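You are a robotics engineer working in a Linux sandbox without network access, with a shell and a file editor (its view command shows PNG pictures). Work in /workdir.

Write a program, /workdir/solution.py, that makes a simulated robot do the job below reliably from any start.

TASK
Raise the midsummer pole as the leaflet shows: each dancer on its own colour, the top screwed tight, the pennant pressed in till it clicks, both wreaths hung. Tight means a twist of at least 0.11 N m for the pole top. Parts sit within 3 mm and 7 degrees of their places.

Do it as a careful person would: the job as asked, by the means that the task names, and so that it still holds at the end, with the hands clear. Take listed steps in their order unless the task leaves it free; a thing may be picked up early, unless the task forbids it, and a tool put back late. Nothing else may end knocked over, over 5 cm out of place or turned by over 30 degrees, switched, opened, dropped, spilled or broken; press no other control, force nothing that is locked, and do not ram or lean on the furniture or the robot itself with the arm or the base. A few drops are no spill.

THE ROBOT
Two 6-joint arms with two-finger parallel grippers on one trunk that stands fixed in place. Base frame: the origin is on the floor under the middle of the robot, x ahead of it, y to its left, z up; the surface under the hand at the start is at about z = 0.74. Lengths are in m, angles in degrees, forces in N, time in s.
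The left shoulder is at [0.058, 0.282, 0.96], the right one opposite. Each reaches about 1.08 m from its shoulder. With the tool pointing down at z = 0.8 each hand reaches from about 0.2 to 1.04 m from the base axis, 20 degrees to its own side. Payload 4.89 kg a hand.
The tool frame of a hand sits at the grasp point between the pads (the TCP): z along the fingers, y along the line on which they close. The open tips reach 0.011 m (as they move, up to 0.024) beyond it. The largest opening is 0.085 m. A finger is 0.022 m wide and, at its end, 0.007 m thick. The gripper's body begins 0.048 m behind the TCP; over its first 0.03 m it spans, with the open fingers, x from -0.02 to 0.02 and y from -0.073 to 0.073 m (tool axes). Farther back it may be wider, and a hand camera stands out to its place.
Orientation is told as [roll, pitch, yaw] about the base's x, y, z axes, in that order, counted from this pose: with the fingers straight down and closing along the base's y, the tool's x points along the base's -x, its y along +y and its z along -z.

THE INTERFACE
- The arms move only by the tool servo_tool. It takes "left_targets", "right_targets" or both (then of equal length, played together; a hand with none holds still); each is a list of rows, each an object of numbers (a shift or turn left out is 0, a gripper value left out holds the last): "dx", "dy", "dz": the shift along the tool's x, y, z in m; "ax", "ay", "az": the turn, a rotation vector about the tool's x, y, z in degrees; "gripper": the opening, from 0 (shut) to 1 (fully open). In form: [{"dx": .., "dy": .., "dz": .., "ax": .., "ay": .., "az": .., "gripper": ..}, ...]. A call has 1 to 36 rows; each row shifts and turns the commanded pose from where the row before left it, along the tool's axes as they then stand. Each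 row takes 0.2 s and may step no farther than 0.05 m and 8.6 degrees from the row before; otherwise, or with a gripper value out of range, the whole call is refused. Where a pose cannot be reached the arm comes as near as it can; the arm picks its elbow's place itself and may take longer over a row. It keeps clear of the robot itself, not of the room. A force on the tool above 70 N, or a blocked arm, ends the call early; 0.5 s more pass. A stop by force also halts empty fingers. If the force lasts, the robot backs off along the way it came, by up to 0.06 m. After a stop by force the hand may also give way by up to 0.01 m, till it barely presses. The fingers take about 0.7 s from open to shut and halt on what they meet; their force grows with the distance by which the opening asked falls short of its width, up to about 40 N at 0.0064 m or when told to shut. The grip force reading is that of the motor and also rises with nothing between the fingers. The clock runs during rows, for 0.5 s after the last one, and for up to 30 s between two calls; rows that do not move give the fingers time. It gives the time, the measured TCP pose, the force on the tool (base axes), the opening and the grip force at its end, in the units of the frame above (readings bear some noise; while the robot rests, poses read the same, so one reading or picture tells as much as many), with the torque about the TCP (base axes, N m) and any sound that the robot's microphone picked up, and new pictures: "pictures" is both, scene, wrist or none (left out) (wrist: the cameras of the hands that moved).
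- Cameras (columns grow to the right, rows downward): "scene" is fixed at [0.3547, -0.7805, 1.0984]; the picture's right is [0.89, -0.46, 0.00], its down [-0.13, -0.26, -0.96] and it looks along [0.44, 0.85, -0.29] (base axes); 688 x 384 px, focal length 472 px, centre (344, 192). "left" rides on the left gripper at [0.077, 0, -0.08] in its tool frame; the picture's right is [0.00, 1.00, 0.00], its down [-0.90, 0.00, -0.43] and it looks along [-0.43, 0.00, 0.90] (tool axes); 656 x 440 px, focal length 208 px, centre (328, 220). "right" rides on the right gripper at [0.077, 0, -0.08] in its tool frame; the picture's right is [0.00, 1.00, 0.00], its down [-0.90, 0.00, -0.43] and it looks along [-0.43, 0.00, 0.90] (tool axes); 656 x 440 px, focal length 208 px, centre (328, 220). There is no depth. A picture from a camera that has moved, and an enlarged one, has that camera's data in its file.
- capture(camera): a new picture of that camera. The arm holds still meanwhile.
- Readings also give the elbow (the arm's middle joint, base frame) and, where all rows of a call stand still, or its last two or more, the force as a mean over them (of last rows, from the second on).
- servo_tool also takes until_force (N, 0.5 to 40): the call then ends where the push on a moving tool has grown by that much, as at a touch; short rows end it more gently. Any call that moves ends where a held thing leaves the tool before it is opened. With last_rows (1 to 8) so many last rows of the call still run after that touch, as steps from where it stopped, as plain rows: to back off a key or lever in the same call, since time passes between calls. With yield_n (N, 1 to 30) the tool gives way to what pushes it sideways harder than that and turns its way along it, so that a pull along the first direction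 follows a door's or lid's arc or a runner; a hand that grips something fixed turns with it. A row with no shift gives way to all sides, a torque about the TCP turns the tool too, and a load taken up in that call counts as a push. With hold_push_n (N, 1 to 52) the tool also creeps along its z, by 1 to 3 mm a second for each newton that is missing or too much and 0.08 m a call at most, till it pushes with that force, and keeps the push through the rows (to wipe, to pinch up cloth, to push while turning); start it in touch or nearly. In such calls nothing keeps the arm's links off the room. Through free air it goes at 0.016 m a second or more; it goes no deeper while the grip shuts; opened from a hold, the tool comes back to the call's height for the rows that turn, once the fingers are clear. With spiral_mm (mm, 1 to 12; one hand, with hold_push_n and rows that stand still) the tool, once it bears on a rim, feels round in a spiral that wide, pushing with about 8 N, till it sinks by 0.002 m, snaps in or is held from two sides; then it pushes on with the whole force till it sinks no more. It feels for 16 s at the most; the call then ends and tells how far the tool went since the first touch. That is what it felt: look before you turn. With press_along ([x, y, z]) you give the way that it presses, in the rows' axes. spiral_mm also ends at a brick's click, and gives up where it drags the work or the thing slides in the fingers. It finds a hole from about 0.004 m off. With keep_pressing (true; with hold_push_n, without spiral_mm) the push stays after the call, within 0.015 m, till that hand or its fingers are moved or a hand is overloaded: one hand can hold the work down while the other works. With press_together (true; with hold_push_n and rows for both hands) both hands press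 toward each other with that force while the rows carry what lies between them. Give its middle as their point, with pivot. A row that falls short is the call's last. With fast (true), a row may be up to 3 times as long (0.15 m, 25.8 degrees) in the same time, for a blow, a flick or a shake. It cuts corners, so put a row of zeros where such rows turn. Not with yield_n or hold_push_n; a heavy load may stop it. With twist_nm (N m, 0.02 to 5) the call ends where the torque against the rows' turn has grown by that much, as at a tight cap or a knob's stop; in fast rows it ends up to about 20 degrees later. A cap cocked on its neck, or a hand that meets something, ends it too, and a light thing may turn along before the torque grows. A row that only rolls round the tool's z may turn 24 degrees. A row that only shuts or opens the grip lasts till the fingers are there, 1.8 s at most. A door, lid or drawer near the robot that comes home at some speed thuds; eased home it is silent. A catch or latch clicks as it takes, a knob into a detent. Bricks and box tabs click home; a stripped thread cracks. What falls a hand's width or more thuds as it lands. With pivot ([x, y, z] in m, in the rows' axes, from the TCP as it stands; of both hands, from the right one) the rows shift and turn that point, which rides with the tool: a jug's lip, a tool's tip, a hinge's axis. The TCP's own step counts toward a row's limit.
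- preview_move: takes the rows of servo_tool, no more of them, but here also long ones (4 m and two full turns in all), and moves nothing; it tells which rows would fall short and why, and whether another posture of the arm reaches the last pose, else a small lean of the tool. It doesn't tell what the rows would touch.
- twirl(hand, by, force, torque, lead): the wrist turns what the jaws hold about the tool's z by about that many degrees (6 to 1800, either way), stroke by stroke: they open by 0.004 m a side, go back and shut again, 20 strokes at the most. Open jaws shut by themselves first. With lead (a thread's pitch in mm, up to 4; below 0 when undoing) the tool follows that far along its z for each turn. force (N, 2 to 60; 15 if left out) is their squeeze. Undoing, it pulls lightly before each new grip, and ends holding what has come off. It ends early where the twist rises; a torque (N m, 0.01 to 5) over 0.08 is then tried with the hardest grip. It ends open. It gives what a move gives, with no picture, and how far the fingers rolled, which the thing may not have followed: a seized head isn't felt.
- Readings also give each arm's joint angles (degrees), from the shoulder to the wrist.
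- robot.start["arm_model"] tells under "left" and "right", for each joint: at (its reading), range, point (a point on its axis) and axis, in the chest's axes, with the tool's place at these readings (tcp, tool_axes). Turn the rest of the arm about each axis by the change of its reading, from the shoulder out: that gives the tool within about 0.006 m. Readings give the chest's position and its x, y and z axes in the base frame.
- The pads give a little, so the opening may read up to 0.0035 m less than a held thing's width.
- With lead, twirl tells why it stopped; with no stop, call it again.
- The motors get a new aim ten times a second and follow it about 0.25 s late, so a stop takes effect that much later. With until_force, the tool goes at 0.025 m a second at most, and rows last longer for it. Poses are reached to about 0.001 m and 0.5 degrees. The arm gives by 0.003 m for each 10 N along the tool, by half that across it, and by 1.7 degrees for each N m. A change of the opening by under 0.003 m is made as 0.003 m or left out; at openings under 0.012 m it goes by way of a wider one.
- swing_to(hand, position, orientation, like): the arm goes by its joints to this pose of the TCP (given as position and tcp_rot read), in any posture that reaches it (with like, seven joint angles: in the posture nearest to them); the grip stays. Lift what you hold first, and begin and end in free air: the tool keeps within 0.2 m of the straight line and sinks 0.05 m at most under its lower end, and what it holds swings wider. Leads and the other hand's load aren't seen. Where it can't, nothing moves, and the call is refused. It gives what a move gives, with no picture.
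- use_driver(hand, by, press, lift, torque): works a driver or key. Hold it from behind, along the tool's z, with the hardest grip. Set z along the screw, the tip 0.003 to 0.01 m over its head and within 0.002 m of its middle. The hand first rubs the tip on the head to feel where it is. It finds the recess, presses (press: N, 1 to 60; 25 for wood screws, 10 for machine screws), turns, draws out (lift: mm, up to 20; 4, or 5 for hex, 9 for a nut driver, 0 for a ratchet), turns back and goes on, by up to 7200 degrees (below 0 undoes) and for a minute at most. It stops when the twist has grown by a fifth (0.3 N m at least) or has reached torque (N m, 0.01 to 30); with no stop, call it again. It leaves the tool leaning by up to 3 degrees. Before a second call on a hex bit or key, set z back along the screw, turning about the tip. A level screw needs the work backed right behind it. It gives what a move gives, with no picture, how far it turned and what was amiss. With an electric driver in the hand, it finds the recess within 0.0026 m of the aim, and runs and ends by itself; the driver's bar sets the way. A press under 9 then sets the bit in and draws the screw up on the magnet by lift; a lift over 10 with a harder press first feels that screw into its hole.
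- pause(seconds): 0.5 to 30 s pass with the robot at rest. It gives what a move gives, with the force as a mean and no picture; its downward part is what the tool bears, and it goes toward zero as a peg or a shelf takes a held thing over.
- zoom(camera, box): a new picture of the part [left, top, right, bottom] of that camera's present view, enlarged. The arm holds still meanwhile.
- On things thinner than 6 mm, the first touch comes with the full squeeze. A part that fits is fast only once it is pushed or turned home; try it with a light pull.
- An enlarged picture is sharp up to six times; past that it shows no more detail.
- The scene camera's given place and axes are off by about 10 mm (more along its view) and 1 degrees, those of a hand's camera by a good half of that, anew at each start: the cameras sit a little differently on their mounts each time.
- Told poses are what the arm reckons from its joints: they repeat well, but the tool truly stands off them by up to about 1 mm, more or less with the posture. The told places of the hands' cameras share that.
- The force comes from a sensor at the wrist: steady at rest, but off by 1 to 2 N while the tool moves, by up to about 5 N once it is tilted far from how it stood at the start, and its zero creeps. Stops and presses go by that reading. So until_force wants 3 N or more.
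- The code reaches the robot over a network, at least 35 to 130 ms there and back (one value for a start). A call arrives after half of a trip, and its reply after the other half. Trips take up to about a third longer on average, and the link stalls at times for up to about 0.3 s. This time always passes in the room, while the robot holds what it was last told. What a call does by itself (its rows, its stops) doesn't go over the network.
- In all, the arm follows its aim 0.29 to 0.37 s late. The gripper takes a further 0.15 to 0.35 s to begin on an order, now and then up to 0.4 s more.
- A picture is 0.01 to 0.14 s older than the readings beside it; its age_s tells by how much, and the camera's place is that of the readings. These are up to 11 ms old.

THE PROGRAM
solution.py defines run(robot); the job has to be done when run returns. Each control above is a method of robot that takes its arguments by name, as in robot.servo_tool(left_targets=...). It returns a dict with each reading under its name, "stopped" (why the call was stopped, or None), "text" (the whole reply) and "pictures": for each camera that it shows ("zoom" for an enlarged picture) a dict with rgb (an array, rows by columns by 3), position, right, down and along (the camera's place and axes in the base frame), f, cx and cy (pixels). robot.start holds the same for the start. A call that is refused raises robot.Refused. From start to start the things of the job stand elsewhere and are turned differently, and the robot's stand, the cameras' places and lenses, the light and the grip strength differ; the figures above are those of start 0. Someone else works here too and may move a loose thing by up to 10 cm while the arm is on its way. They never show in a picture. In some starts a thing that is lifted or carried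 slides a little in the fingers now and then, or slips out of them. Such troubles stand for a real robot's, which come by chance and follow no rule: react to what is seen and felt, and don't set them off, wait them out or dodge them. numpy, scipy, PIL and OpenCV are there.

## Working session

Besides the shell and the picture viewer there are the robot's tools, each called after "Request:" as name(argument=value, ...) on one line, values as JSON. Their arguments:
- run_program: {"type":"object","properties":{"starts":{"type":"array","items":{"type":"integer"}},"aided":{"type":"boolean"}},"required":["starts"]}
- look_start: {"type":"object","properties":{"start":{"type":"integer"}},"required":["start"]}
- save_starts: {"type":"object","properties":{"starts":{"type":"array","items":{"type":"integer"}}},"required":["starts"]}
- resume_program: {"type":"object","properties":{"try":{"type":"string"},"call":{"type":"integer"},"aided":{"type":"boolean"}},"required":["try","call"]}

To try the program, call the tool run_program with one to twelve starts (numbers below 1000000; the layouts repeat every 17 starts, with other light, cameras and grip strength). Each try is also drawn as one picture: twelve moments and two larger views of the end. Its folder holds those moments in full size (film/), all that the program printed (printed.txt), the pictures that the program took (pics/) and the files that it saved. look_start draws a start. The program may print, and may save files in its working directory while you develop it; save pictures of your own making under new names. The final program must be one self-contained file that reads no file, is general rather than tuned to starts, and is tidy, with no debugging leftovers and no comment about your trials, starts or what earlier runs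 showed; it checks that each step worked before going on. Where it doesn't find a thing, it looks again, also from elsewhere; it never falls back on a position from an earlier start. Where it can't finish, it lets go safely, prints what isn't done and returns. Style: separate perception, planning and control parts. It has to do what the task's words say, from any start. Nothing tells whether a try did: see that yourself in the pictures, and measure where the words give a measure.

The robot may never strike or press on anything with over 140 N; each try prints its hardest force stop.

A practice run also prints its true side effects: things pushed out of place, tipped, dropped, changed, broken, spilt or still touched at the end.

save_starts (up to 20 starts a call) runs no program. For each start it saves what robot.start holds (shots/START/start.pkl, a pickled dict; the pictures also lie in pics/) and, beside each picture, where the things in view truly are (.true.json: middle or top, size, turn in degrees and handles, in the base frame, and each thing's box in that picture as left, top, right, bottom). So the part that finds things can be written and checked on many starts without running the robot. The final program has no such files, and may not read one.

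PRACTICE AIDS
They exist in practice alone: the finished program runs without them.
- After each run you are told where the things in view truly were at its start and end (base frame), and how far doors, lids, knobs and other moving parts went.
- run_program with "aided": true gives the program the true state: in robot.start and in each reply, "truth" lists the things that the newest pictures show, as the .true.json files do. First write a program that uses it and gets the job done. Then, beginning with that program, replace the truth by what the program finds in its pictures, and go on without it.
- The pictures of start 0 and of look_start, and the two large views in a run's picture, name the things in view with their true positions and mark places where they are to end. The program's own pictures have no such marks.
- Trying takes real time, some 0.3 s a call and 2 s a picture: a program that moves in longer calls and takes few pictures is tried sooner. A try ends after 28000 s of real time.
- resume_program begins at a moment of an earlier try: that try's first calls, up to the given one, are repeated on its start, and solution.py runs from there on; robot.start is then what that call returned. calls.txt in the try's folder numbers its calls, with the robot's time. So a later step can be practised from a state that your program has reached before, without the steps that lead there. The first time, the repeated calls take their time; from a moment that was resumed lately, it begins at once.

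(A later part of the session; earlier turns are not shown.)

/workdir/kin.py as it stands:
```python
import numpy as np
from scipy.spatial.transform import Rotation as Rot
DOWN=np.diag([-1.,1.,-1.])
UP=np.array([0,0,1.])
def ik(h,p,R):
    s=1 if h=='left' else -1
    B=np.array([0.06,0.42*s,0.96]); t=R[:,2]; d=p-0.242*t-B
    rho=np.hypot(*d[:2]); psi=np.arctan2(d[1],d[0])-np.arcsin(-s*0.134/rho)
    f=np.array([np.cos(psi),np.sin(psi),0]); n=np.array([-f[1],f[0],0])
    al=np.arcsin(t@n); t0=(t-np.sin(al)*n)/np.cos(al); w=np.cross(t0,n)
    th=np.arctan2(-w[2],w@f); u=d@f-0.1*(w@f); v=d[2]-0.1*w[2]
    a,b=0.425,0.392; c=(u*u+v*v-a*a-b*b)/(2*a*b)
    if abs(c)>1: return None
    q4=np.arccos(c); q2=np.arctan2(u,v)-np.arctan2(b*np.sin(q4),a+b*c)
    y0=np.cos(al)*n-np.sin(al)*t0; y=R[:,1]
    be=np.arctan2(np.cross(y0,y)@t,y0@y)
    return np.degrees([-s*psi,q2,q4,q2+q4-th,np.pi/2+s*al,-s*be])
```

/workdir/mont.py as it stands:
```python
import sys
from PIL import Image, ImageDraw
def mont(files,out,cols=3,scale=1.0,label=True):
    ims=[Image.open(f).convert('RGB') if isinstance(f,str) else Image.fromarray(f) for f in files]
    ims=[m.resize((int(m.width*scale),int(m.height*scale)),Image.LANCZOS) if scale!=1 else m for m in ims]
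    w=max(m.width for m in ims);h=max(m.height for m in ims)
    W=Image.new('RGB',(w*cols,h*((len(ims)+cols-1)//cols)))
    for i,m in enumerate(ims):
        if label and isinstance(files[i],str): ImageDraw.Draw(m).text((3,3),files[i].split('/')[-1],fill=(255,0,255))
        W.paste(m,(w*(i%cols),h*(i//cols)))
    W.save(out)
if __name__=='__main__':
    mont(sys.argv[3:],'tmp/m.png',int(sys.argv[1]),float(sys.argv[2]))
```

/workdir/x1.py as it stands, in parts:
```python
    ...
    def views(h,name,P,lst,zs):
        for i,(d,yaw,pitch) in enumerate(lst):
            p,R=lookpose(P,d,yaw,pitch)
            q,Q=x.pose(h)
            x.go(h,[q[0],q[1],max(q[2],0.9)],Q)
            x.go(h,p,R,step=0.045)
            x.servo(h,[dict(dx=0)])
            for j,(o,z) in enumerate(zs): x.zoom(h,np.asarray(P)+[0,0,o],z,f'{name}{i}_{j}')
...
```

```bash
mkdir -p /workdir/src; cd /workdir; cat > src/a_geometry.py <<'E'
"""Raises the midsummer pole: dancers, pole, crossbar, top, pennant, wreaths."""
import itertools

import cv2
import numpy as np
from scipy.optimize import least_squares
from scipy.spatial import cKDTree
from scipy.spatial.transform import Rotation

# =============================================================================
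# GEOMETRY: poses are 4 x 4 matrices, lengths in m, angles in degrees
# =============================================================================
MM = 0.001
X, Y, Z = np.eye(3)
DOWN = np.diag([-1.0, 1.0, -1.0])       # tool axes at roll = pitch = yaw = 0


def norm(v):
    return float(np.linalg.norm(v))


def unit(v):
    return np.asarray(v, float) / max(norm(v), 1e-12)


def wrap(angle, period=360.0):
    return (angle + period / 2) % period - period / 2


def heading(v):
    return float(np.degrees(np.arctan2(v[1], v[0])))


def level(angle):
    """The level unit vector with that heading."""
    return np.array([np.cos(np.radians(angle)), np.sin(np.radians(angle)), 0.0])


def angle_between(a, b):
    return float(np.degrees(np.arccos(np.clip(unit(a) @ unit(b), -1, 1))))


def turn(axis, angle=1.0):
    """Rotation matrix of the rotation vector axis * angle."""
    return Rotation.from_rotvec(np.asarray(axis, float) * np.radians(angle)).as_matrix()


def turn_vector(rot):
    return np.degrees(Rotation.from_matrix(rot).as_rotvec())


def turn_onto(a, b):
    """The least rotation that takes direction a to direction b."""
    return turn(unit(np.cross(a, b)), angle_between(a, b))


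def pose(place=(0, 0, 0), rot=None):
    out = np.eye(4)
    out[:3, 3] = place
    if rot is not None:
        out[:3, :3] = rot
    return out


def inverse(frame):
    return pose(-frame[:3, :3].T @ frame[:3, 3], frame[:3, :3].T)


def apply(frame, points):
    return np.asarray(points, float) @ frame[:3, :3].T + frame[:3, 3]


def shifted(frame, shift):
    """The pose moved by a shift given in base axes."""
    return pose(frame[:3, 3] + shift, frame[:3, :3])


def turned(frame, rot, centre):
    """The pose turned about a point; rot and centre are in base axes."""
    return pose(centre + rot @ (frame[:3, 3] - centre), rot @ frame[:3, :3])


def gap(a, b):
    """Distance and angle between two poses."""
    return norm(a[:3, 3] - b[:3, 3]), norm(turn_vector(a[:3, :3].T @ b[:3, :3]))


def axes_from(z, y):
    """Right-handed axes with this z, and a y as near to the given one as may be."""
    z = unit(z)
    x = unit(np.cross(y, z))
    return np.column_stack([x, np.cross(z, x), z])


def tool_axes(yaw, lean=0.0):
    """Tool pointing down, leaning away from its camera's side by lean."""
    return turn(Z, yaw) @ turn(Y, -lean) @ DOWN

E
cat > src/b_mesh.py <<'E'

# =============================================================================
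# MODELS: the parts as coloured triangle meshes (drawn in mm)
# =============================================================================
PAINTS = ("green", "leaf", "wood", "brass", "dark", "skin", "red", "blue", "yellow", "purple", "white",
          "brown", "hidden")
PAINT = {name: index for index, name in enumerate(PAINTS)}


def skin_over(rings, paints, closed=True):
    """Triangles between successive rings of points; one paint for each band."""
    rings = np.asarray(rings, float)
    count = rings.shape[1]
    here = np.arange(count if closed else count - 1)
    ahead = (here + 1) % count
    faces, colours = [], []
    for band in range(len(rings) - 1):
        low, high = band * count, (band + 1) * count
        faces += [np.c_[low + here, low + ahead, high + ahead], np.c_[low + here, high + ahead, high + here]]
        colours += [PAINT[paints if isinstance(paints, str) else paints[band]]] * (2 * len(here))
    return rings.reshape(-1, 3), np.vstack(faces), np.array(colours)


def lathe(profile, paints, sides=24):
    """Solid of revolution about z; the profile lists (radius, height) from below."""
    angles = np.arange(sides) * 2 * np.pi / sides
    return skin_over([np.c_[r * np.cos(angles), r * np.sin(angles), np.full(sides, z)] for r, z in profile], paints)


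def block(profile, paints):
    """Solid of rectangular section; the profile lists (half length, half width, height)."""
    return skin_over([[(a, b, z), (-a, b, z), (-a, -b, z), (a, -b, z)] for a, b, z in profile], paints)


def box(half_length, half_width, low, high, paint):
    return block([(0, 0, low), (half_length, half_width, low), (half_length, half_width, high), (0, 0, high)], paint)


def torus(radius, tube, paint, sides=24, facets=8):
    angles = np.arange(facets + 1) * 2 * np.pi / facets
    return lathe(zip(radius + tube * np.cos(angles), tube * np.sin(angles)), paint, sides)


def helix(radius, tube, low, high, turns, phase, paint):
    """A cord wound about z."""
    rings = []
    for t in np.linspace(0, 1, int(abs(turns) * 12) + 1):
        out = level(phase + 360 * turns * t)
        along = unit(np.cross(Z, out) * 2 * np.pi * radius * turns + Z * (high - low))
        across = np.cross(along, out)
        centre = radius * out + Z * (low + (high - low) * t)
        rings.append([centre + tube * way for way in (out, across, -out, -across)])
    return skin_over(rings, paint)


def placed(piece, place=(0, 0, 0), rot=None):
    return apply(pose(place, rot), piece[0]), piece[1], piece[2]


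class Model:
    """A mesh with its edges, and points spread over its surface."""

    def __init__(self, *pieces):
        points, faces, paints = [], [], []
        for piece_points, piece_faces, piece_paints in pieces:
            _, first, same = np.unique(np.round(piece_points, 5) + 0.0, axis=0, return_index=True, return_inverse=True)
            order = np.argsort(first)
            merged = np.argsort(order)[same.ravel()][piece_faces]
            whole = (merged != np.roll(merged, 1, axis=1)).all(axis=1)
            faces.append(merged[whole] + sum(map(len, points)))
            paints.append(piece_paints[whole])
            points.append(piece_points[first[order]] * MM)
        self.points, self.faces, self.paints = np.vstack(points), np.vstack(faces), np.concatenate(paints)
        corners = self.points[self.faces]
        normals = np.cross(corners[:, 1] - corners[:, 0], corners[:, 2] - corners[:, 0])
        self.areas = np.linalg.norm(normals, axis=1) / 2
        self.normals = normals / np.maximum(2 * self.areas, 1e-15)[:, None]
        self.middles = corners.mean(axis=1)
        self.centre = (self.points.min(axis=0) + self.points.max(axis=0)) / 2
        self.radius = np.linalg.norm(self.points - self.centre, axis=1).max()
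        sharing = {}
        for index, face in enumerate(self.faces):
            for a, b in zip(face, np.roll(face, 1)):
                sharing.setdefault((min(a, b), max(a, b)), []).append(index)
        self.edges = np.array(list(sharing))
        self.edge_faces = np.array([(pair[0], pair[-1]) for pair in sharing.values()])
        self.spots, self.spot_faces = self.spread(700)

    def spread(self, count):
        """Points spread evenly over the surface, and the faces they lie on."""
        steps = (np.arange(count) + 0.5) / count
        faces = np.searchsorted(np.cumsum(self.areas) / self.areas.sum(), steps)
        u, v = np.sqrt((np.arange(count) * 0.754877) % 1), (np.arange(count) * 0.569840) % 1
        weights = np.c_[1 - u, u * (1 - v), u * v]
        return np.einsum("nk,nkd->nd", weights, self.points[self.faces[faces]]), faces

E
cat > src/d_vision.py <<'E'

# =============================================================================
# PERCEPTION: pictures, colours, and the fitting of models to pictures
# =============================================================================
# Each paint as (log red/green, log blue/green, log brightness) against the table top, and its spread.
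SHADES = np.array([
    [(-0.45, -0.30, -0.70), (0.13, 0.17, 0.55)],    # green
    [(-0.55, -0.25, -1.00), (0.16, 0.20, 0.55)],    # leaf
    [(0.09, -0.15, -0.10), (0.07, 0.12, 0.35)],     # wood
    [(0.22, -0.85, -0.35), (0.16, 0.38, 0.55)],     # brass
    [(-0.20, -0.10, -2.10), (0.35, 0.35, 0.55)],    # dark
    [(0.20, -0.10, -0.10), (0.09, 0.13, 0.35)],     # skin
    [(1.10, 0.00, -0.65), (0.30, 0.25, 0.45)],      # red
    [(-0.60, 0.68, -0.70), (0.25, 0.20, 0.45)],     # blue
    [(0.17, -1.10, -0.20), (0.12, 0.38, 0.35)],     # yellow
    [(0.33, 0.78, -0.65), (0.18, 0.22, 0.45)],      # purple
    [(-0.03, 0.07, 0.00), (0.06, 0.08, 0.32)],      # white
    [(0.42, -0.35, -0.50), (0.13, 0.20, 0.45)],     # brown
    [(0.00, 0.00, -9.00), (0.10, 0.10, 0.10)],      # hidden
])


def shade_of(rgb):
    """Colours that are already divided by the table's colour, as shades."""
    logs = np.log(np.maximum(rgb, 0) + 0.04)
    bright = np.log(np.maximum(rgb.mean(axis=-1), 0) + 0.04)
    return np.stack([logs[..., 0] - logs[..., 1], logs[..., 2] - logs[..., 1], bright], axis=-1)


def likeness(shade, paint):
    """From 0 to 1: how well a shade goes with a paint (an index, or an array of them)."""
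    miss = ((shade - SHADES[paint, 0]) / SHADES[paint, 1]) ** 2
    return np.exp(-0.5 * np.maximum(miss.sum(axis=-1) - 2.0, 0))


class View:
    """A picture with the pose of the camera that took it."""

    def __init__(self, picture, camera, table_colour):
        self.rgb = np.asarray(picture["rgb"], np.float32)[..., :3] / np.asarray(table_colour, np.float32)
        self.f = picture["f"]
        self.middle = np.array([picture["cx"], picture["cy"]])
        self.size = np.array(self.rgb.shape[1::-1])
        self.camera = camera
        self.screens = []           # (model, pose) of things that may hide what is sought
        self.blurred = {}

    @property
    def eye(self):
        return self.camera[:3, 3]

    def project(self, points):
        """Pixels and depths of points in the base frame."""
        local = (np.asarray(points) - self.eye) @ self.camera[:3, :3]
        return self.f * local[..., :2] / np.maximum(local[..., 2:], 1e-3) + self.middle, local[..., 2]

    def rays(self, pixels):
        flat = (np.asarray(pixels, float) - self.middle) / self.f
        return np.concatenate([flat, np.ones_like(flat[..., :1])], axis=-1) @ self.camera[:3, :3].T

    def on_level(self, pixels, height):
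        """Where the rays through pixels meet a level plane."""
        rays = self.rays(pixels)
        return self.eye + rays * ((height - self.eye[2]) / np.minimum(rays[..., 2:], -1e-3))

    def within(self, pixels, margin=1.0):
        return ((pixels > margin) & (pixels < self.size - margin)).all(axis=-1)

    def colours(self, pixels, blur=0.0):
        blur = round(blur * 2) / 2
        if blur not in self.blurred:
            self.blurred[blur] = cv2.GaussianBlur(self.rgb, (0, 0), blur) if blur else self.rgb
        image = self.blurred[blur]
        spot = np.clip(pixels - 0.5, 0, self.size - 1.001)
        col, row = spot[..., 0].astype(int), spot[..., 1].astype(int)
        u, v = (spot[..., 0] - col)[..., None], (spot[..., 1] - row)[..., None]
        return ((image[row, col] * (1 - u) + image[row, col + 1] * u) * (1 - v)
                + (image[row + 1, col] * (1 - u) + image[row + 1, col + 1] * u) * v)


def cast(view, things, pixels):
    """Depth and paint of the nearest of the posed models at each pixel (inf and -1 where there is none)."""
    depths, paints = np.full(len(pixels), np.inf), np.full(len(pixels), -1)
    for model, frame in things:
        spots, depth = view.project(apply(frame, model.points))
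        facing = ((apply(inverse(frame), view.eye) - model.middles) * model.normals).sum(axis=1) > 0
        shown = np.flatnonzero(facing & (depth[model.faces] > 0.004).all(axis=1))
        corners = spots[model.faces[shown]]
        low, high = corners.min(axis=1), corners.max(axis=1)
        u, v = pixels[:, :1], pixels[:, 1:]
        pixel, face = np.nonzero((u >= low[:, 0]) & (u <= high[:, 0]) & (v >= low[:, 1]) & (v <= high[:, 1]))
        to = corners[face] - pixels[pixel, None]
        ahead, behind = np.roll(to, -1, axis=1), np.roll(to, 1, axis=1)
        shares = ahead[..., 0] * behind[..., 1] - ahead[..., 1] * behind[..., 0]
        total = shares.sum(axis=1, keepdims=True)
        shares = shares / np.where(np.abs(total) < 1e-9, np.nan, total)
        hit = (shares >= -1e-6).all(axis=1)
        pixel, face = pixel[hit], shown[face[hit]]
        found = 1 / (shares[hit] / depth[model.faces[face]]).sum(axis=1)
        nearer = np.flatnonzero(found < depths[pixel])
        nearer = nearer[np.argsort(-found[nearer])]
        depths[pixel[nearer]], paints[pixel[nearer]] = found[nearer], model.paints[face[nearer]]
    return depths, paints


def outline(view, model, frame, count=260):
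    """Visible points on the model's outlines and colour borders.

    Gives the points (model frame), their pixels, the outward normals there and the paints within and without."""
    facing = ((apply(inverse(frame), view.eye) - model.middles) * model.normals).sum(axis=1) > 0
    one, other = model.edge_faces.T
    border = facing[one] & facing[other] & ((model.paints[one] != model.paints[other]) | (one == other))
    edges = np.flatnonzero((facing[one] != facing[other]) | border)
    ends = model.points[model.edges[edges]]
    spots, _ = view.project(apply(frame, ends))
    along = spots[:, 1] - spots[:, 0]
    lengths = np.linalg.norm(along, axis=1) * view.within(spots, -0.5 * view.size.max()).any(axis=1) + 1e-9
    count = int(np.clip(lengths.sum() / 2, 1, count))
    marks = (np.arange(count) + 0.5) / count * lengths.sum()
    which = np.searchsorted(np.cumsum(lengths), marks)
    share = 1 - (np.cumsum(lengths)[which] - marks) / lengths[which]
    points = ends[which, 0] + share[:, None] * (ends[which, 1] - ends[which, 0])
    pixels, depths = view.project(apply(frame, points))
    normals = along[which, ::-1] * [1, -1] / lengths[which, None]
    step = 0.00035 * view.f / np.maximum(depths, 0.01)[:, None] * normals
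    hits, paints = cast(view, [(model, frame)], np.vstack([pixels - step, pixels + step]))
    hits, paints = hits.reshape(2, -1), paints.reshape(2, -1)
    flip = np.abs(hits[1] - depths) < np.abs(hits[0] - depths)
    normals[flip] *= -1
    inner, outer = np.where(flip, paints[::-1], paints)
    good = (inner != outer) & (inner >= 0) & (hits.min(axis=0) > depths - 0.004) & view.within(pixels, 3)
    good &= (inner != PAINT["hidden"]) & (outer != PAINT["hidden"]) & (depths > 0.02)
    if view.screens:
        around = np.vstack([pixels + 0.0015 * view.f / np.maximum(depths, 0.01)[:, None] * way
                            for way in ((1, 0), (-1, 0), (0, 1), (0, -1))])
        good &= cast(view, view.screens, around)[0].reshape(4, -1).min(axis=0) > depths + 0.004
    return points[good], pixels[good], normals[good], inner[good], outer[good]


def find_edges(view, pixels, normals, inner, outer, reach):
    """Seeks, along each normal, the step between the two paints. Gives offsets (px) and their merits."""
    stride = max(0.5, reach / 12)
    side = 5 if stride < 0.75 else 3
    count = int(np.ceil(reach / stride)) + side
    offsets = np.arange(-count, count + 1) * stride
    spots = pixels[:, None] + offsets[None, :, None] * normals[:, None]
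    tangents = (normals[:, ::-1] * [1, -1])[:, None] * max(1.0, stride)
    profile = sum(view.colours(spots + way * tangents, 0.5 * stride if stride > 1 else 0) for way in (-1, 0, 1)) / 3
    windows = np.lib.stride_tricks.sliding_window_view(profile, 2 * side + 1, axis=1)
    before, after = windows[..., :side // 2 + 1].mean(axis=-1), windows[..., -(side // 2 + 1):].mean(axis=-1)
    shade_in, shade_out = shade_of(before), shade_of(after)
    contrast = np.linalg.norm((shade_in - shade_out) * [2.5, 2.5, 1.0], axis=-1)
    across = unit_rows(before - after)
    slope = ((windows[..., side - 1] - windows[..., side + 1]) * across).sum(axis=-1)
    merit = likeness(shade_in, inner[:, None]) * (1.3 - likeness(shade_out, inner[:, None]))
    merit *= np.where(outer[:, None] < 0, 1.0, likeness(shade_out, outer[:, None]))
    merit *= contrast / (contrast + 0.35) * view.within(spots[:, side:-side])
    centres = offsets[side:-side]
    sharp = np.sqrt(np.clip(slope / np.maximum(np.linalg.norm(before - after, axis=-1), 0.08), 0, 1))
    best = np.argmax(merit * sharp * np.exp(-0.5 * (centres / reach) ** 2), axis=1)
    rows = np.arange(len(best))
    fall = -np.diff(np.einsum("nck,nc->nk", windows[rows, best], across[rows, best]), axis=1)
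    fall = np.maximum(fall - 0.3 * fall.max(axis=1, keepdims=True), 0) + 1e-9
    fine = (fall * (np.arange(2 * side) - side + 0.5)).sum(axis=1) / fall.sum(axis=1) * stride
    return centres[best] + fine, merit[rows, best]


def unit_rows(vectors):
    return vectors / np.maximum(np.linalg.norm(vectors, axis=-1, keepdims=True), 1e-9)


def match(view, model, frame, reach):
    """Model points, the edge pixels found for them within reach (m), normals and merits."""
    points, pixels, normals, inner, outer = outline(view, model, frame)
    if not len(points):
        return points, pixels, normals, np.zeros(0)
    scale = view.f / max(view.project(apply(frame, points))[1].mean(), 0.02)
    offsets, merits = find_edges(view, pixels, normals, inner, outer, max(1.5, reach * scale))
    return points, pixels + offsets[:, None] * normals, normals, np.where(merits > 0.08, merits, 0)


class Fit:
    """A model's pose, with the share of its outline that was found in place and the share of right colours."""

    def __init__(self, frame, support, colour):
        self.frame, self.support, self.colour = frame, support, colour
        self.score = support * colour


def fit(views, model, frame, spread, reaches=(0.006, 0.003, 0.0015, 0.0008, 0.0005), axes=np.eye(3), pivot=None):
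    """Fits the model's pose to the views.

    spread says how far the pose may be off: three shifts (m) and three turns (degrees) along axes, about pivot."""
    pivot = apply(frame, model.centre) if pivot is None else pivot
    spread = np.maximum(np.array(spread, float) * np.repeat([1, np.pi / 180], 3), 1e-7)
    change, now, support = np.zeros(6), frame, 0.0
    for reach in reaches:
        matches = [(view, *match(view, model, now, reach)) for view in views]
        if sum(np.count_nonzero(found[-1]) for found in matches) < 8:
            return Fit(now, 0.0, 0.0)
        for _ in range(4):
            slopes, misses, merits, slack = [], [], [], []
            for view, points, edges, normals, merit in matches:
                world = apply(now, points)
                pixels, depths = view.project(world)
                pull = np.c_[normals, -(normals * (pixels - view.middle)).sum(axis=1) / view.f] @ view.camera[:3, :3].T
                slopes.append(np.c_[pull @ axes, np.cross(world - pivot - axes @ change[:3], pull) @ axes])
                misses.append(((edges - pixels) * normals).sum(axis=1) * depths / view.f)
                merits.append(merit)
                slack.append(np.maximum(0.4 * reach, 0.5 * depths / view.f))
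            slopes, misses, merits, slack = map(np.concatenate, (slopes, misses, merits, slack))
            weights = merits / (1 + (misses / slack) ** 2) ** 2 / (2 * slack) ** 2
            normal = slopes.T @ (slopes * weights[:, None]) + np.diag(spread ** -2)
            change += np.linalg.solve(normal, slopes.T @ (weights * misses) - change / spread ** 2)
            now = shifted(turned(frame, turn(np.degrees(axes @ change[3:])), pivot), axes @ change[:3])
        support = np.mean((merits > 0) & (np.abs(misses) < np.maximum(1.6 * slack, 0.0004)))
    return Fit(now, float(support), colour_share(views, model, now))


def colour_share(views, model, frame):
    """How well the colours agree over the model's visible surface, each paint counting nearly alike."""
    paints, shares = [], []
    for view in views:
        pixels, depths = view.project(apply(frame, model.spots))
        toward = unit_rows(apply(inverse(frame), view.eye) - model.spots)
        shown = np.flatnonzero(((toward * model.normals[model.spot_faces]).sum(axis=1) > 0.3) & view.within(pixels))
        shown = shown[cast(view, [(model, frame)] + view.screens, pixels[shown])[0] > depths[shown] - 0.0002]
        paints.append(model.paints[model.spot_faces[shown]])
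        shares.append(likeness(shade_of(view.colours(pixels[shown])), paints[-1]))
    paints, shares = np.concatenate(paints), np.concatenate(shares)
    paints, shares = paints[paints != PAINT["hidden"]], shares[paints != PAINT["hidden"]]
    return float(np.average(shares, weights=np.bincount(paints)[paints] ** -0.5)) if len(paints) else 0.0

E
cat > dev.py <<'E'
import pickle,numpy as np,cv2
from PIL import Image
from mont import mont
np.set_printoptions(precision=2,suppress=True,linewidth=160)
def load(*names,G):
    for n in names: exec(compile(open(f'src/{n}.py').read(),n,'exec'),G)
def told(q):
    from scipy.spatial.transform import Rotation
    T=np.eye(4); T[:3,:3]=Rotation.from_matrix(np.array([q['right'],q['down'],q['along']]).T).as_matrix(); T[:3,3]=q['position']; return T
def overlay(G,view,things,scale=1,crop=None,reach=None):
    img=np.clip(view.rgb*np.array([190,178,155]),0,255).astype(np.uint8)
    img=cv2.resize(img,None,fx=scale,fy=scale,interpolation=cv2.INTER_CUBIC)
    allp=[]
    for m,T in things:
        pts,px,n,a,b=G['outline'](view,m,T,1500); allp.append(px)
        for u in px*scale: 
            if 0<=u[1]<img.shape[0] and 0<=u[0]<img.shape[1]: img[int(u[1]),int(u[0])]=(255,0,255)
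        if reach:
            _,e,_,me=G['match'](view,m,T,reach)
            for u in (e*scale)[me>0]: cv2.circle(img,(int(u[0]),int(u[1])),1,(0,255,255),-1)
    if crop:
        c=np.vstack(allp); 
        if len(c):
            c=(c.min(0)+c.max(0))/2*scale
            x0=int(np.clip(c[0]-crop[0]/2,0,max(0,img.shape[1]-crop[0]))); y0=int(np.clip(c[1]-crop[1]/2,0,max(0,img.shape[0]-crop[1]))); img=img[y0:y0+crop[1],x0:x0+crop[0]]
    return img
E
cat > t1.py <<'E'
from dev import *
load('a_geometry','b_mesh','d_vision',G=globals())
def foot(R=75,ring=50,disc=15,a=7.3,b=4.8,H=20,ch=1.5):
    P=[lathe([(0,0),(R,0),(R,H-ch),(R-ch,H),(0,H)],'green',48), block([(a,b,H+.05),(0,0,H+.05)],'dark')]
    for k,c in enumerate(('purple','red','blue','yellow','white')):
        P.append(placed(lathe([(disc,H+.1),(0,H+.1)],c,32),ring*level(18+72*k)))
        P.append(placed(lathe([(4,H),(4,H+10.5),(2.8,H+12),(0,H+12)],'hidden',12),ring*level(18+72*k)))
    return Model(*P)
L=pickle.load(open('runs/004_start0/log.pkl','rb'))
if __name__=='__main__':
    import time
    M=foot(); ims=[]
    for e in L:
        if e['name'].startswith('foot'):
            q=e['pic']; tc=np.median(q['rgb'].reshape(-1,3),axis=0)
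            v=View(q,told(q),tc); t=time.time()
            r=fit([v],M,pose([.788,.043,.74],turn(Z,178)),[.02]*3+[3]*3,(.012,.006,.003,.0015,.0008,.0005,.0005))
            print(e['h'],e['name'],tc,r.frame[:3,3]*1e3,turn_vector(r.frame[:3,:3]@turn(Z,-178)),round(r.support,2),round(r.colour,2),round(time.time()-t,2))
            if len(ims)<2: ims.append(overlay(globals(),v,[(M,r.frame)],2,(800,800)))
    mont(ims,'tmp/m.png',2)
E
python3 t1.py
```

```text
right foot0_0 [150. 136. 113.] [788.42  42.22 747.44] [-0.41 -0.51  0.24] 0.45 0.81 0.09
right foot1_0 [153. 139. 114.] [789.39  42.93 747.19] [ 0.37 -0.57  0.14] 0.48 0.79 0.1
right foot2_0 [153. 138. 117.] [787.7   42.3  747.52] [-0.72 -0.06 -0.28] 0.49 0.81 0.1
right foot3_0 [131. 118.  98.] [789.33  43.67 747.44] [ 0.65 -0.05 -0.4 ] 0.49 0.8 0.1
right foot4_0 [147. 134. 111.] [786.97  41.35 746.78] [ 0.05 -0.43 -0.45] 0.55 0.8 0.09
right foot5_0 [161. 146. 122.] [788.19  41.92 747.24] [-0.29 -0.23 -0.14] 0.55 0.81 0.09
right foot6_0 [131. 118.  96.] [785.44  42.14 746.04] [-0.17 -0.55  0.02] 0.54 0.82 0.09
left foot0_0 [199. 171. 141.] [778.9   44.36 741.25] [-0.59  0.61 -0.35] 0.48 0.8 0.09
left foot1_0 [186. 159. 131.] [783.44  35.4  741.17] [-0.62 -0.15 -0.18] 0.47 0.77 0.09
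left foot2_0 [179. 154. 127.] [784.49  52.29 741.26] [ 0.23  0.55 -0.34] 0.48 0.74 0.08
left foot3_0 [175. 150. 123.] [791.44  53.02 741.46] [0.4  0.3  0.42] 0.49 0.68 0.09
left foot4_0 [184. 158. 130.] [781.97  48.66 736.11] [-0.12  0.66  0.39] 0.58 0.79 0.08
left foot5_0 [195. 169. 140.] [778.57  43.81 738.99] [-0.52  0.86  0.22] 0.56 0.78 0.08
```

View /workdir/tmp/m.png

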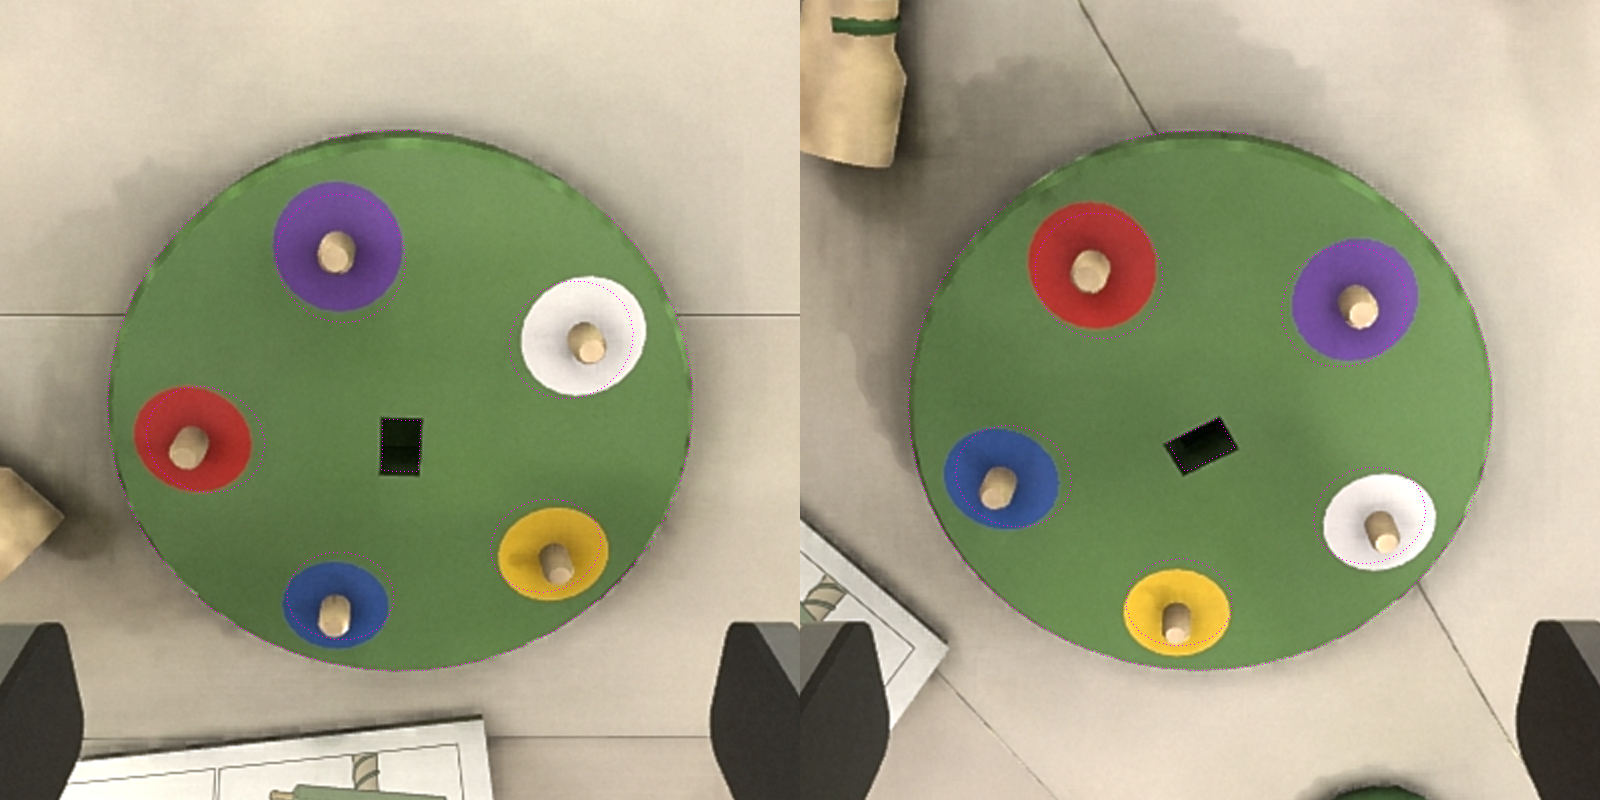

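```bash
cd /workdir; cat >> dev.py <<'E'
def shapefit(G,build,P,free,groups,reaches=(.004,.002,.001,.0006,.0005),prior=None,verbose=True):
    """groups: list of [views, frame, spread]; P dict of params"""
    P=dict(P); P0=dict(P)
    for reach in reaches:
        M=build(**P); D=[(build(**{**P,k:P[k]+0.01}).points-M.points)/0.01 for k in free]
        A=M.points[M.edges[:,0]];B=M.points[M.edges[:,1]]
        n=len(free)+6*len(groups); H=np.zeros((n,n)); g=np.zeros(n); allm=[]
        for gi,(views,T,spread) in enumerate(groups):
            piv=G['apply'](T,M.centre)
            for v in views:
                pts,e,nn,me=G['match'](v,M,T,reach)
                if not len(pts): continue
                d=B-A; t=np.clip(((pts[:,None]-A)*d).sum(-1)/np.maximum((d*d).sum(-1),1e-16),0,1)
                k=np.linalg.norm(A+t[...,None]*d-pts[:,None],axis=-1).argmin(1); t=t[np.arange(len(k)),k][:,None]
                w=G['apply'](T,pts); px,dep=v.project(w)
                pull=np.c_[nn,-(nn*(px-v.middle)).sum(1)/v.f]@v.camera[:3,:3].T
                J=np.zeros((len(pts),n))
                for i,Dk in enumerate(D): J[:,i]=(((Dk[M.edges[k,0]]*(1-t)+Dk[M.edges[k,1]]*t)@T[:3,:3].T)*pull).sum(1)
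                o=len(free)+6*gi; J[:,o:o+3]=pull; J[:,o+3:o+6]=np.cross(w-piv,pull)
                r=((e-px)*nn).sum(1)*dep/v.f; s=np.maximum(.5*reach,.5*dep/v.f)
                W=me/(1+(r/s)**2)**2/(2*s)**2; H+=J.T@(J*W[:,None]); g+=J.T@(W*r); allm.append(r[me>0])
            o=len(free)+6*gi
            H[o:o+6,o:o+6]+=np.diag(np.maximum(np.array(spread)*np.repeat([1,np.pi/180],3),1e-7)**-2.)
        H[:len(free),:len(free)]+=np.eye(len(free))/(prior or 2)**2
        x=np.linalg.solve(H,g)
        for i,k in enumerate(free): P[k]+=x[i]
        for gi,gr in enumerate(groups):
            c=x[len(free)+6*gi:][:6]; gr[1]=G['shifted'](G['turned'](gr[1],G['turn'](np.degrees(c[3:])),G['apply'](gr[1],M.centre)),c[:3])
    sd=np.sqrt(np.diag(np.linalg.inv(H)))
    if verbose: print(' '.join(f'{k}={P[k]:.2f}(±{sd[i]:.2f})' for i,k in enumerate(free)),'| med abs res mm',round(np.median(np.abs(np.concatenate(allm)))*1e3,3))
    return P
E
cat > t2.py <<'E'
from t1 import *
from xlib import rpy
P=dict(R=75,ring=53,disc=15,a=7.5,b=5,H=20,ch=1.5)
res={}
for h in ('right','left'):
    E=[e for e in L if e['name'].startswith('foot') and e['h']==h]
    gs=[]
    for e in E:
        q=e['pic']; v=View(q,told(q),np.median(q['rgb'].reshape(-1,3),axis=0))
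        r=fit([v],foot(**P),pose([.788,.043,.74],turn(Z,178)),[.02]*3+[3]*3,(.012,.006,.003,.0015,.0008,.0005,.0005))
        gs.append([[v],r.frame,[.01]*3+[2]*3])
    Q=shapefit(globals(),foot,P,['R','disc','a','b','ch'],gs,(.001,.0006,.0005,.0004,.0004))
    CF=[inverse(g[0][0].camera)@g[1] for g in gs]
    for nm,Hs in (('camera',[told(e['pic']) for e in E]),('tcp',[pose(*e['pose'])@pose([.0765,0,-.08],np.array([[0,1,0],[-.9032,0,-.4292],[-.4292,0,.9032]]).T) for e in E])):
      for sc in (0,1):
        def T6(x): return pose(x[:3],turn(x[3:]))
        def resid(x):
            out=[]
            for H,c in zip(Hs,CF):
                c=c.copy(); c[:3,3]*=1+sc*x[12]
                D=inverse(pose([.788,.043,.74],turn(Z,178))@T6(x[6:12]))@H@T6(x[:6])@c
                out+=[*(D[:3,3]*1e3),*(turn_vector(D[:3,:3])*3)]
            return np.array(out+[x[12]*.01])
        s=least_squares(resid,np.zeros(13)); x=s.x
        print(h,nm,'mount',x[:3]*1e3,x[3:6],'foot',x[6:9]*1e3,x[9:12],'scale',round(x[12],4),'rms',s.fun[:-1].reshape(-1,6).std(0)/[1,1,1,3,3,3])
E
python3 t2.py
```

```text
R=75.03(±0.08) disc=15.00(±0.03) a=8.22(±0.15) b=5.23(±0.11) ch=2.31(±0.14) | med abs res mm 0.052
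right camera mount [ 0.24 -0.62  4.63] [0.46 0.19 0.09] foot [-0.28 -0.18  2.91] [ 0.01 -0.09 -0.14] scale 0.0 rms [0.11 0.07 0.21 0.04 0.04 0.01]
right camera mount [ 0.25 -0.56  5.45] [0.46 0.19 0.09] foot [-0.27 -0.19  3.08] [ 0.01 -0.09 -0.14] scale -0.004 rms [0.15 0.09 0.14 0.04 0.04 0.01]
right tcp mount [ 0.46 -1.35  5.06] [0.42 0.16 0.11] foot [-0.07 -0.1   1.98] [ 0.01  0.01 -0.2 ] scale 0.0 rms [0.1  0.13 0.11 0.05 0.07 0.03]
right tcp mount [ 0.45 -1.38  4.75] [0.42 0.16 0.11] foot [-0.08 -0.1   1.91] [ 0.01  0.01 -0.2 ] scale 0.0015 rms [0.09 0.13 0.12 0.05 0.07 0.03]
R=75.02(±0.10) disc=15.08(±0.03) a=8.03(±0.15) b=5.04(±0.12) ch=2.28(±0.20) | med abs res mm 0.069
left camera mount [-2.31  6.74  4.91] [-0.44  0.37  0.12] foot [-0.89 -0.58  1.05] [ 0.02 -0.08 -0.12] scale 0.0 rms [0.1  0.09 0.19 0.04 0.06 0.02]
left camera mount [-2.32  6.71  5.81] [-0.44  0.37  0.12] foot [-0.87 -0.56  1.1 ] [ 0.02 -0.08 -0.12] scale -0.0039 rms [0.12 0.09 0.13 0.04 0.06 0.02]
left tcp mount [-2.26  6.2   4.94] [-0.5   0.39  0.13] foot [-0.09 -0.32  2.26] [-0.01  0.04 -0.15] scale 0.0 rms [0.04 0.16 0.09 0.05 0.05 0.03]
left tcp mount [-2.26  6.19  5.42] [-0.5   0.39  0.13] foot [-0.08 -0.31  2.29] [-0.01  0.04 -0.15] scale -0.0021 rms [0.02 0.16 0.08 0.05 0.05 0.03]
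```

```bash
cd /workdir
cat > t3.py <<'E'
from dev import *
import sys
load('a_geometry','b_mesh','d_vision',G=globals())
L=pickle.load(open('runs/004_start0/log.pkl','rb'))
NOM=pose([.0765,0,-.08],Rotation.from_matrix(np.array([[0,1,0],[-.9032,0,-.4292],[-.4292,0,.9032]]).T).as_matrix())
MT={'right':NOM@pose(np.array([.46,-1.35,5.06])*MM,turn([.42,.16,.11])),'left':NOM@pose(np.array([-2.26,6.2,4.94])*MM,turn([-.5,.39,.13]))}
TC={'right':[160,146,122],'left':[199,171,141]}
def V(pre): return [View(e['pic'],pose(*e['pose'])@MT[e['h']],TC[e['h']]) for e in L if e['name'].startswith(pre)]
def dancer(c='white',r0=12,r1=10.8,z1=15.5,z2=18.5,r2=10.6,r3=9.3,z3=29,r4=6,z4=33,r5=8.5,z5=37,z6=46,r7=4,z7=52,wr=8.6,wz=47.5,wt=1.5):
    return Model(lathe([(0,0),(r0,0),(r1,z1),(r2,z2),(r3,z3),(r4,z4),(r5,z5),(r5,z6),(r7,z7),(0,z7)],[c,c,'dark',c,c,'skin','skin','skin','skin']),placed(torus(wr,wt,'leaf',16,4),(0,0,wz)))
def top(r0=13,z1=20,r1=9,z2=25,z3=43,r3=10.5,c3=1.5,c4=2,z4=55,hr=9.3,ht=1.3,h0=26,h1=40,tn=2,ph=0):
    return Model(lathe([(0,0),(r0,0),(r0,z1),(r1,z2),(r1,z3),(r3,z3+c3),(r3,z4-c4),(r3-c4,z4),(2.7,z4),(0,z4)],['wood']*4+['brass']*4+['dark']),helix(hr,ht,h0,h1,tn,ph,'leaf'))
def pole(r=10,z0=15,z1=163,a=7,b=4.5,z2=174,rs=3,z3=191,hr=10,ht=1.3,h0=20,h1=158,tn=7,ph=0):
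    return Model(lathe([(0,z0),(r,z0),(r,z1),(0,z1)],'wood'),box(a,b,z1,z2,'wood'),lathe([(rs,z2),(rs,z3-1),(rs-1,z3),(0,z3)],'brass',12),helix(hr,ht,h0,h1,tn,ph,'leaf'))
def bar(l=66,w=10,h=12,a=7.2,b=4.7,rp=3,k0=78,k1=82,rk=4,e=85,ch=1):
    pin=lathe([(rp,l),(rp,k0),(rk,k1),(rk-1.5,e),(0,e)],'brass',12)
    return Model(block([(0,0,0),(l-ch,w-ch,0),(l,w,ch),(l,w,h-ch),(l-ch,w-ch,h),(a,b,h),(0,0,h)],['green']*5+['dark']),placed(pin,(0,0,h/2),turn(Y,90)),placed(pin,(0,0,h/2),turn(Y,-90)))
def flagpiece(x0,x1,za,zb,zc,zd,t,c):
    return skin_over([[((x0+x1)/2,t,(za+zb+zc+zd)/4)]*4,[(x0,t,za),(x1,t,zb),(x1,t,zc),(x0,t,zd)],[(x0,-t,za),(x1,-t,zb),(x1,-t,zc),(x0,-t,zd)],[((x0+x1)/2,-t,(za+zb+zc+zd)/4)]*4],c)
def pen(r=2.5,k0=56,k1=59,rk=3.3,k2=63,rt=1.5,f0=28,f1=41,f2=54,fl=52,ft=1,fe=1):
    return Model(lathe([(0,15),(r,15),(r,k0),(rk,k1),(rt,k2),(0,k2)],['hidden']+['white']*4,12),flagpiece(r,fl,f0,f1-fe,f1,f1,ft,'yellow'),flagpiece(r,fl,f1,f1,f1+fe,f2,ft,'blue'))
def wreath(R=25,t=5,e=38,ro=8.5,ri=7,w=4,fr=4,fz=5):
    P=[placed(torus(R,t,'leaf',16,8),rot=turn(X,90)),placed(lathe([(ri,-w),(ro,-w),(ro,w),(ri,w),(ri,-w)],'brass',20),(0,0,e),turn(Y,90))]
    for k in range(8):
        for s in (1,-1):
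            P.append(placed(lathe([(0,fz-1),(fr,fz),(0,fz+1)],'white' if k%2 else 'yellow',8),(R*np.cos(k*np.pi/4),0,R*np.sin(k*np.pi/4)),turn(X,90*s)))
    return Model(*P)
import inspect
def defaults(f): return {k:v.default for k,v in inspect.signature(f).parameters.items()}
if __name__=='__main__':
    ims=[]
    def do(build,vs,T,spread,free,show,roll=False,crop=(640,440),**kw):
        P={**defaults(build),**kw}; M=build(**P); best=None
        for a in (range(0,360,30) if roll else [0]):
            r=fit(vs,M,T@pose(rot=turn(Z,a)),spread)
            if best is None or r.score>best.score: best=r
        g=[[vs,best.frame,spread]]
        P=shapefit(globals(),build,P,free.split(),g,(.003,.002,.0015,.001,.0006,.0005,.0005))
        r=fit(vs,build(**P),g[0][1],spread,(.001,.0005)); print('  ',build.__name__,r.frame[:3,3]*1e3,'z',r.frame[:3,2],'x',heading(r.frame[:3,0]),round(r.support,2),round(r.colour,2))
        for i in show: ims.append(overlay(globals(),vs[i],[(build(**P),r.frame)],1.3,crop))
    do(dancer,V('dancer'),pose([.651,.175,.74]),[.003,.003,0,0,0,0],'r0 r1 z1 z2 r2 r3 z3 r4 z4 r5 z5 z6 r7 z7 wr wz wt',[0],crop=(640,570))
    a=level(-138+-90+360); 
    Rt=axes_from(turn(Z,180+42)@turn(Y,94)@Z,Z)
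    do(top,V('top'),pose(np.array([.804,-.08,.752])-Rt[:,2]*.0275,Rt),[.003]*3+[10]*3,'r0 z1 r1 z2 z3 r3 c3 c4 z4 hr ht h0 h1',[2],roll=True)
    do(bar,V('bar'),pose([.714,-.315,.74],turn(Z,142)),[.003,.003,0,0,0,3],'l w h a b rp k0 k1 rk e',[0],crop=(850,440))
    do(pen,V('pen'),pose([.81,-.21,.745],turn(Z,10)),[.003,.003,0,3,3,5],'r k0 k1 rk k2 rt f0 f1 f2 fl',[1])
    Rw=turn(Z,134)@turn(X,86)
    do(wreath,V('wreath'),pose(np.array([.826,.226,.747])-Rw[:,2]*.007,Rw),[.003]*3+[4]*3,'R t e ro ri w fr fz',[1])
    do(pole,V('pole'),pose([.81,-.29,.747],turn(Z,-90)),[.003,.003,0,1,1,1],'r z1 a b z2 rs z3',[1],crop=(640,570))
    mont(ims,'tmp/m.png',3,.8)
E
python3 t3.py
```

```text
r0=11.17(±0.26) r1=11.36(±0.22) z1=16.96(±0.20) z2=19.84(±0.19) r2=11.29(±0.22) r3=9.67(±0.65) z3=29.68(±1.70) r4=5.56(±0.42) z4=34.83(±0.28) r5=8.67(±0.12) z5=38.85(±0.43) z6=46.27(±0.84) r7=4.01(±0.50) z7=52.14(±0.26) wr=8.00(±0.10) wz=48.55(±0.14) wt=1.32(±0.09) | med abs res mm 0.114
   dancer [651.   174.68 740.  ] z [ 0. -0.  1.] x 6.037370731633527e-13 0.82 0.83
r0=12.98(±0.09) z1=19.73(±0.61) r1=8.60(±0.15) z2=26.13(±0.81) z3=42.68(±0.25) r3=10.40(±0.10) c3=2.02(±0.37) c4=1.51(±0.37) z4=54.58(±0.29) hr=8.78(±0.18) ht=1.76(±0.10) h0=26.13(±0.29) h1=40.05(±0.28) | med abs res mm 0.127
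   top [823.84 -61.73 754.39] z [-0.74 -0.67 -0.07] x -161.47872214836894 0.71 0.85
l=64.86(±0.14) w=9.99(±0.07) h=11.84(±0.19) a=6.84(±0.12) b=4.29(±0.11) rp=2.82(±0.09) k0=78.04(±0.96) k1=82.38(±0.42) rk=4.03(±0.17) e=84.67(±0.21) | med abs res mm 0.071
   bar [ 713.7 -315.1  740. ] z [0. 0. 1.] x 142.16323159539576 0.97 0.85
r=3.05(±0.09) k0=56.79(±1.87) k1=60.86(±1.23) rk=3.95(±0.43) k2=64.05(±0.96) rt=2.38(±1.01) f0=28.45(±0.28) f1=42.33(±0.16) f2=56.96(±0.28) fl=54.43(±0.63) | med abs res mm 0.052
   pen [ 810.38 -209.65  745.43] z [ 0.02 -0.    1.  ] x 10.760128650007674 0.62 0.81
R=23.07(±0.05) t=4.97(±0.06) e=35.28(±0.17) ro=8.18(±0.16) ri=6.58(±0.23) w=3.97(±0.13) fr=3.70(±0.07) fz=5.10(±0.15) | med abs res mm 0.137
   wreath [820.2  221.   746.64] z [0.72 0.69 0.07] x 134.0410707612872 0.84 0.8
r=9.81(±0.09) z1=163.34(±1.33) a=6.38(±0.22) b=3.77(±0.41) z2=174.66(±1.99) rs=2.77(±0.14) z3=190.19(±0.29) | med abs res mm 0.254
   pole [ 810.07 -289.68  747.  ] z [-0. -0.  1.] x -90.16060141542316 0.26 0.57
```

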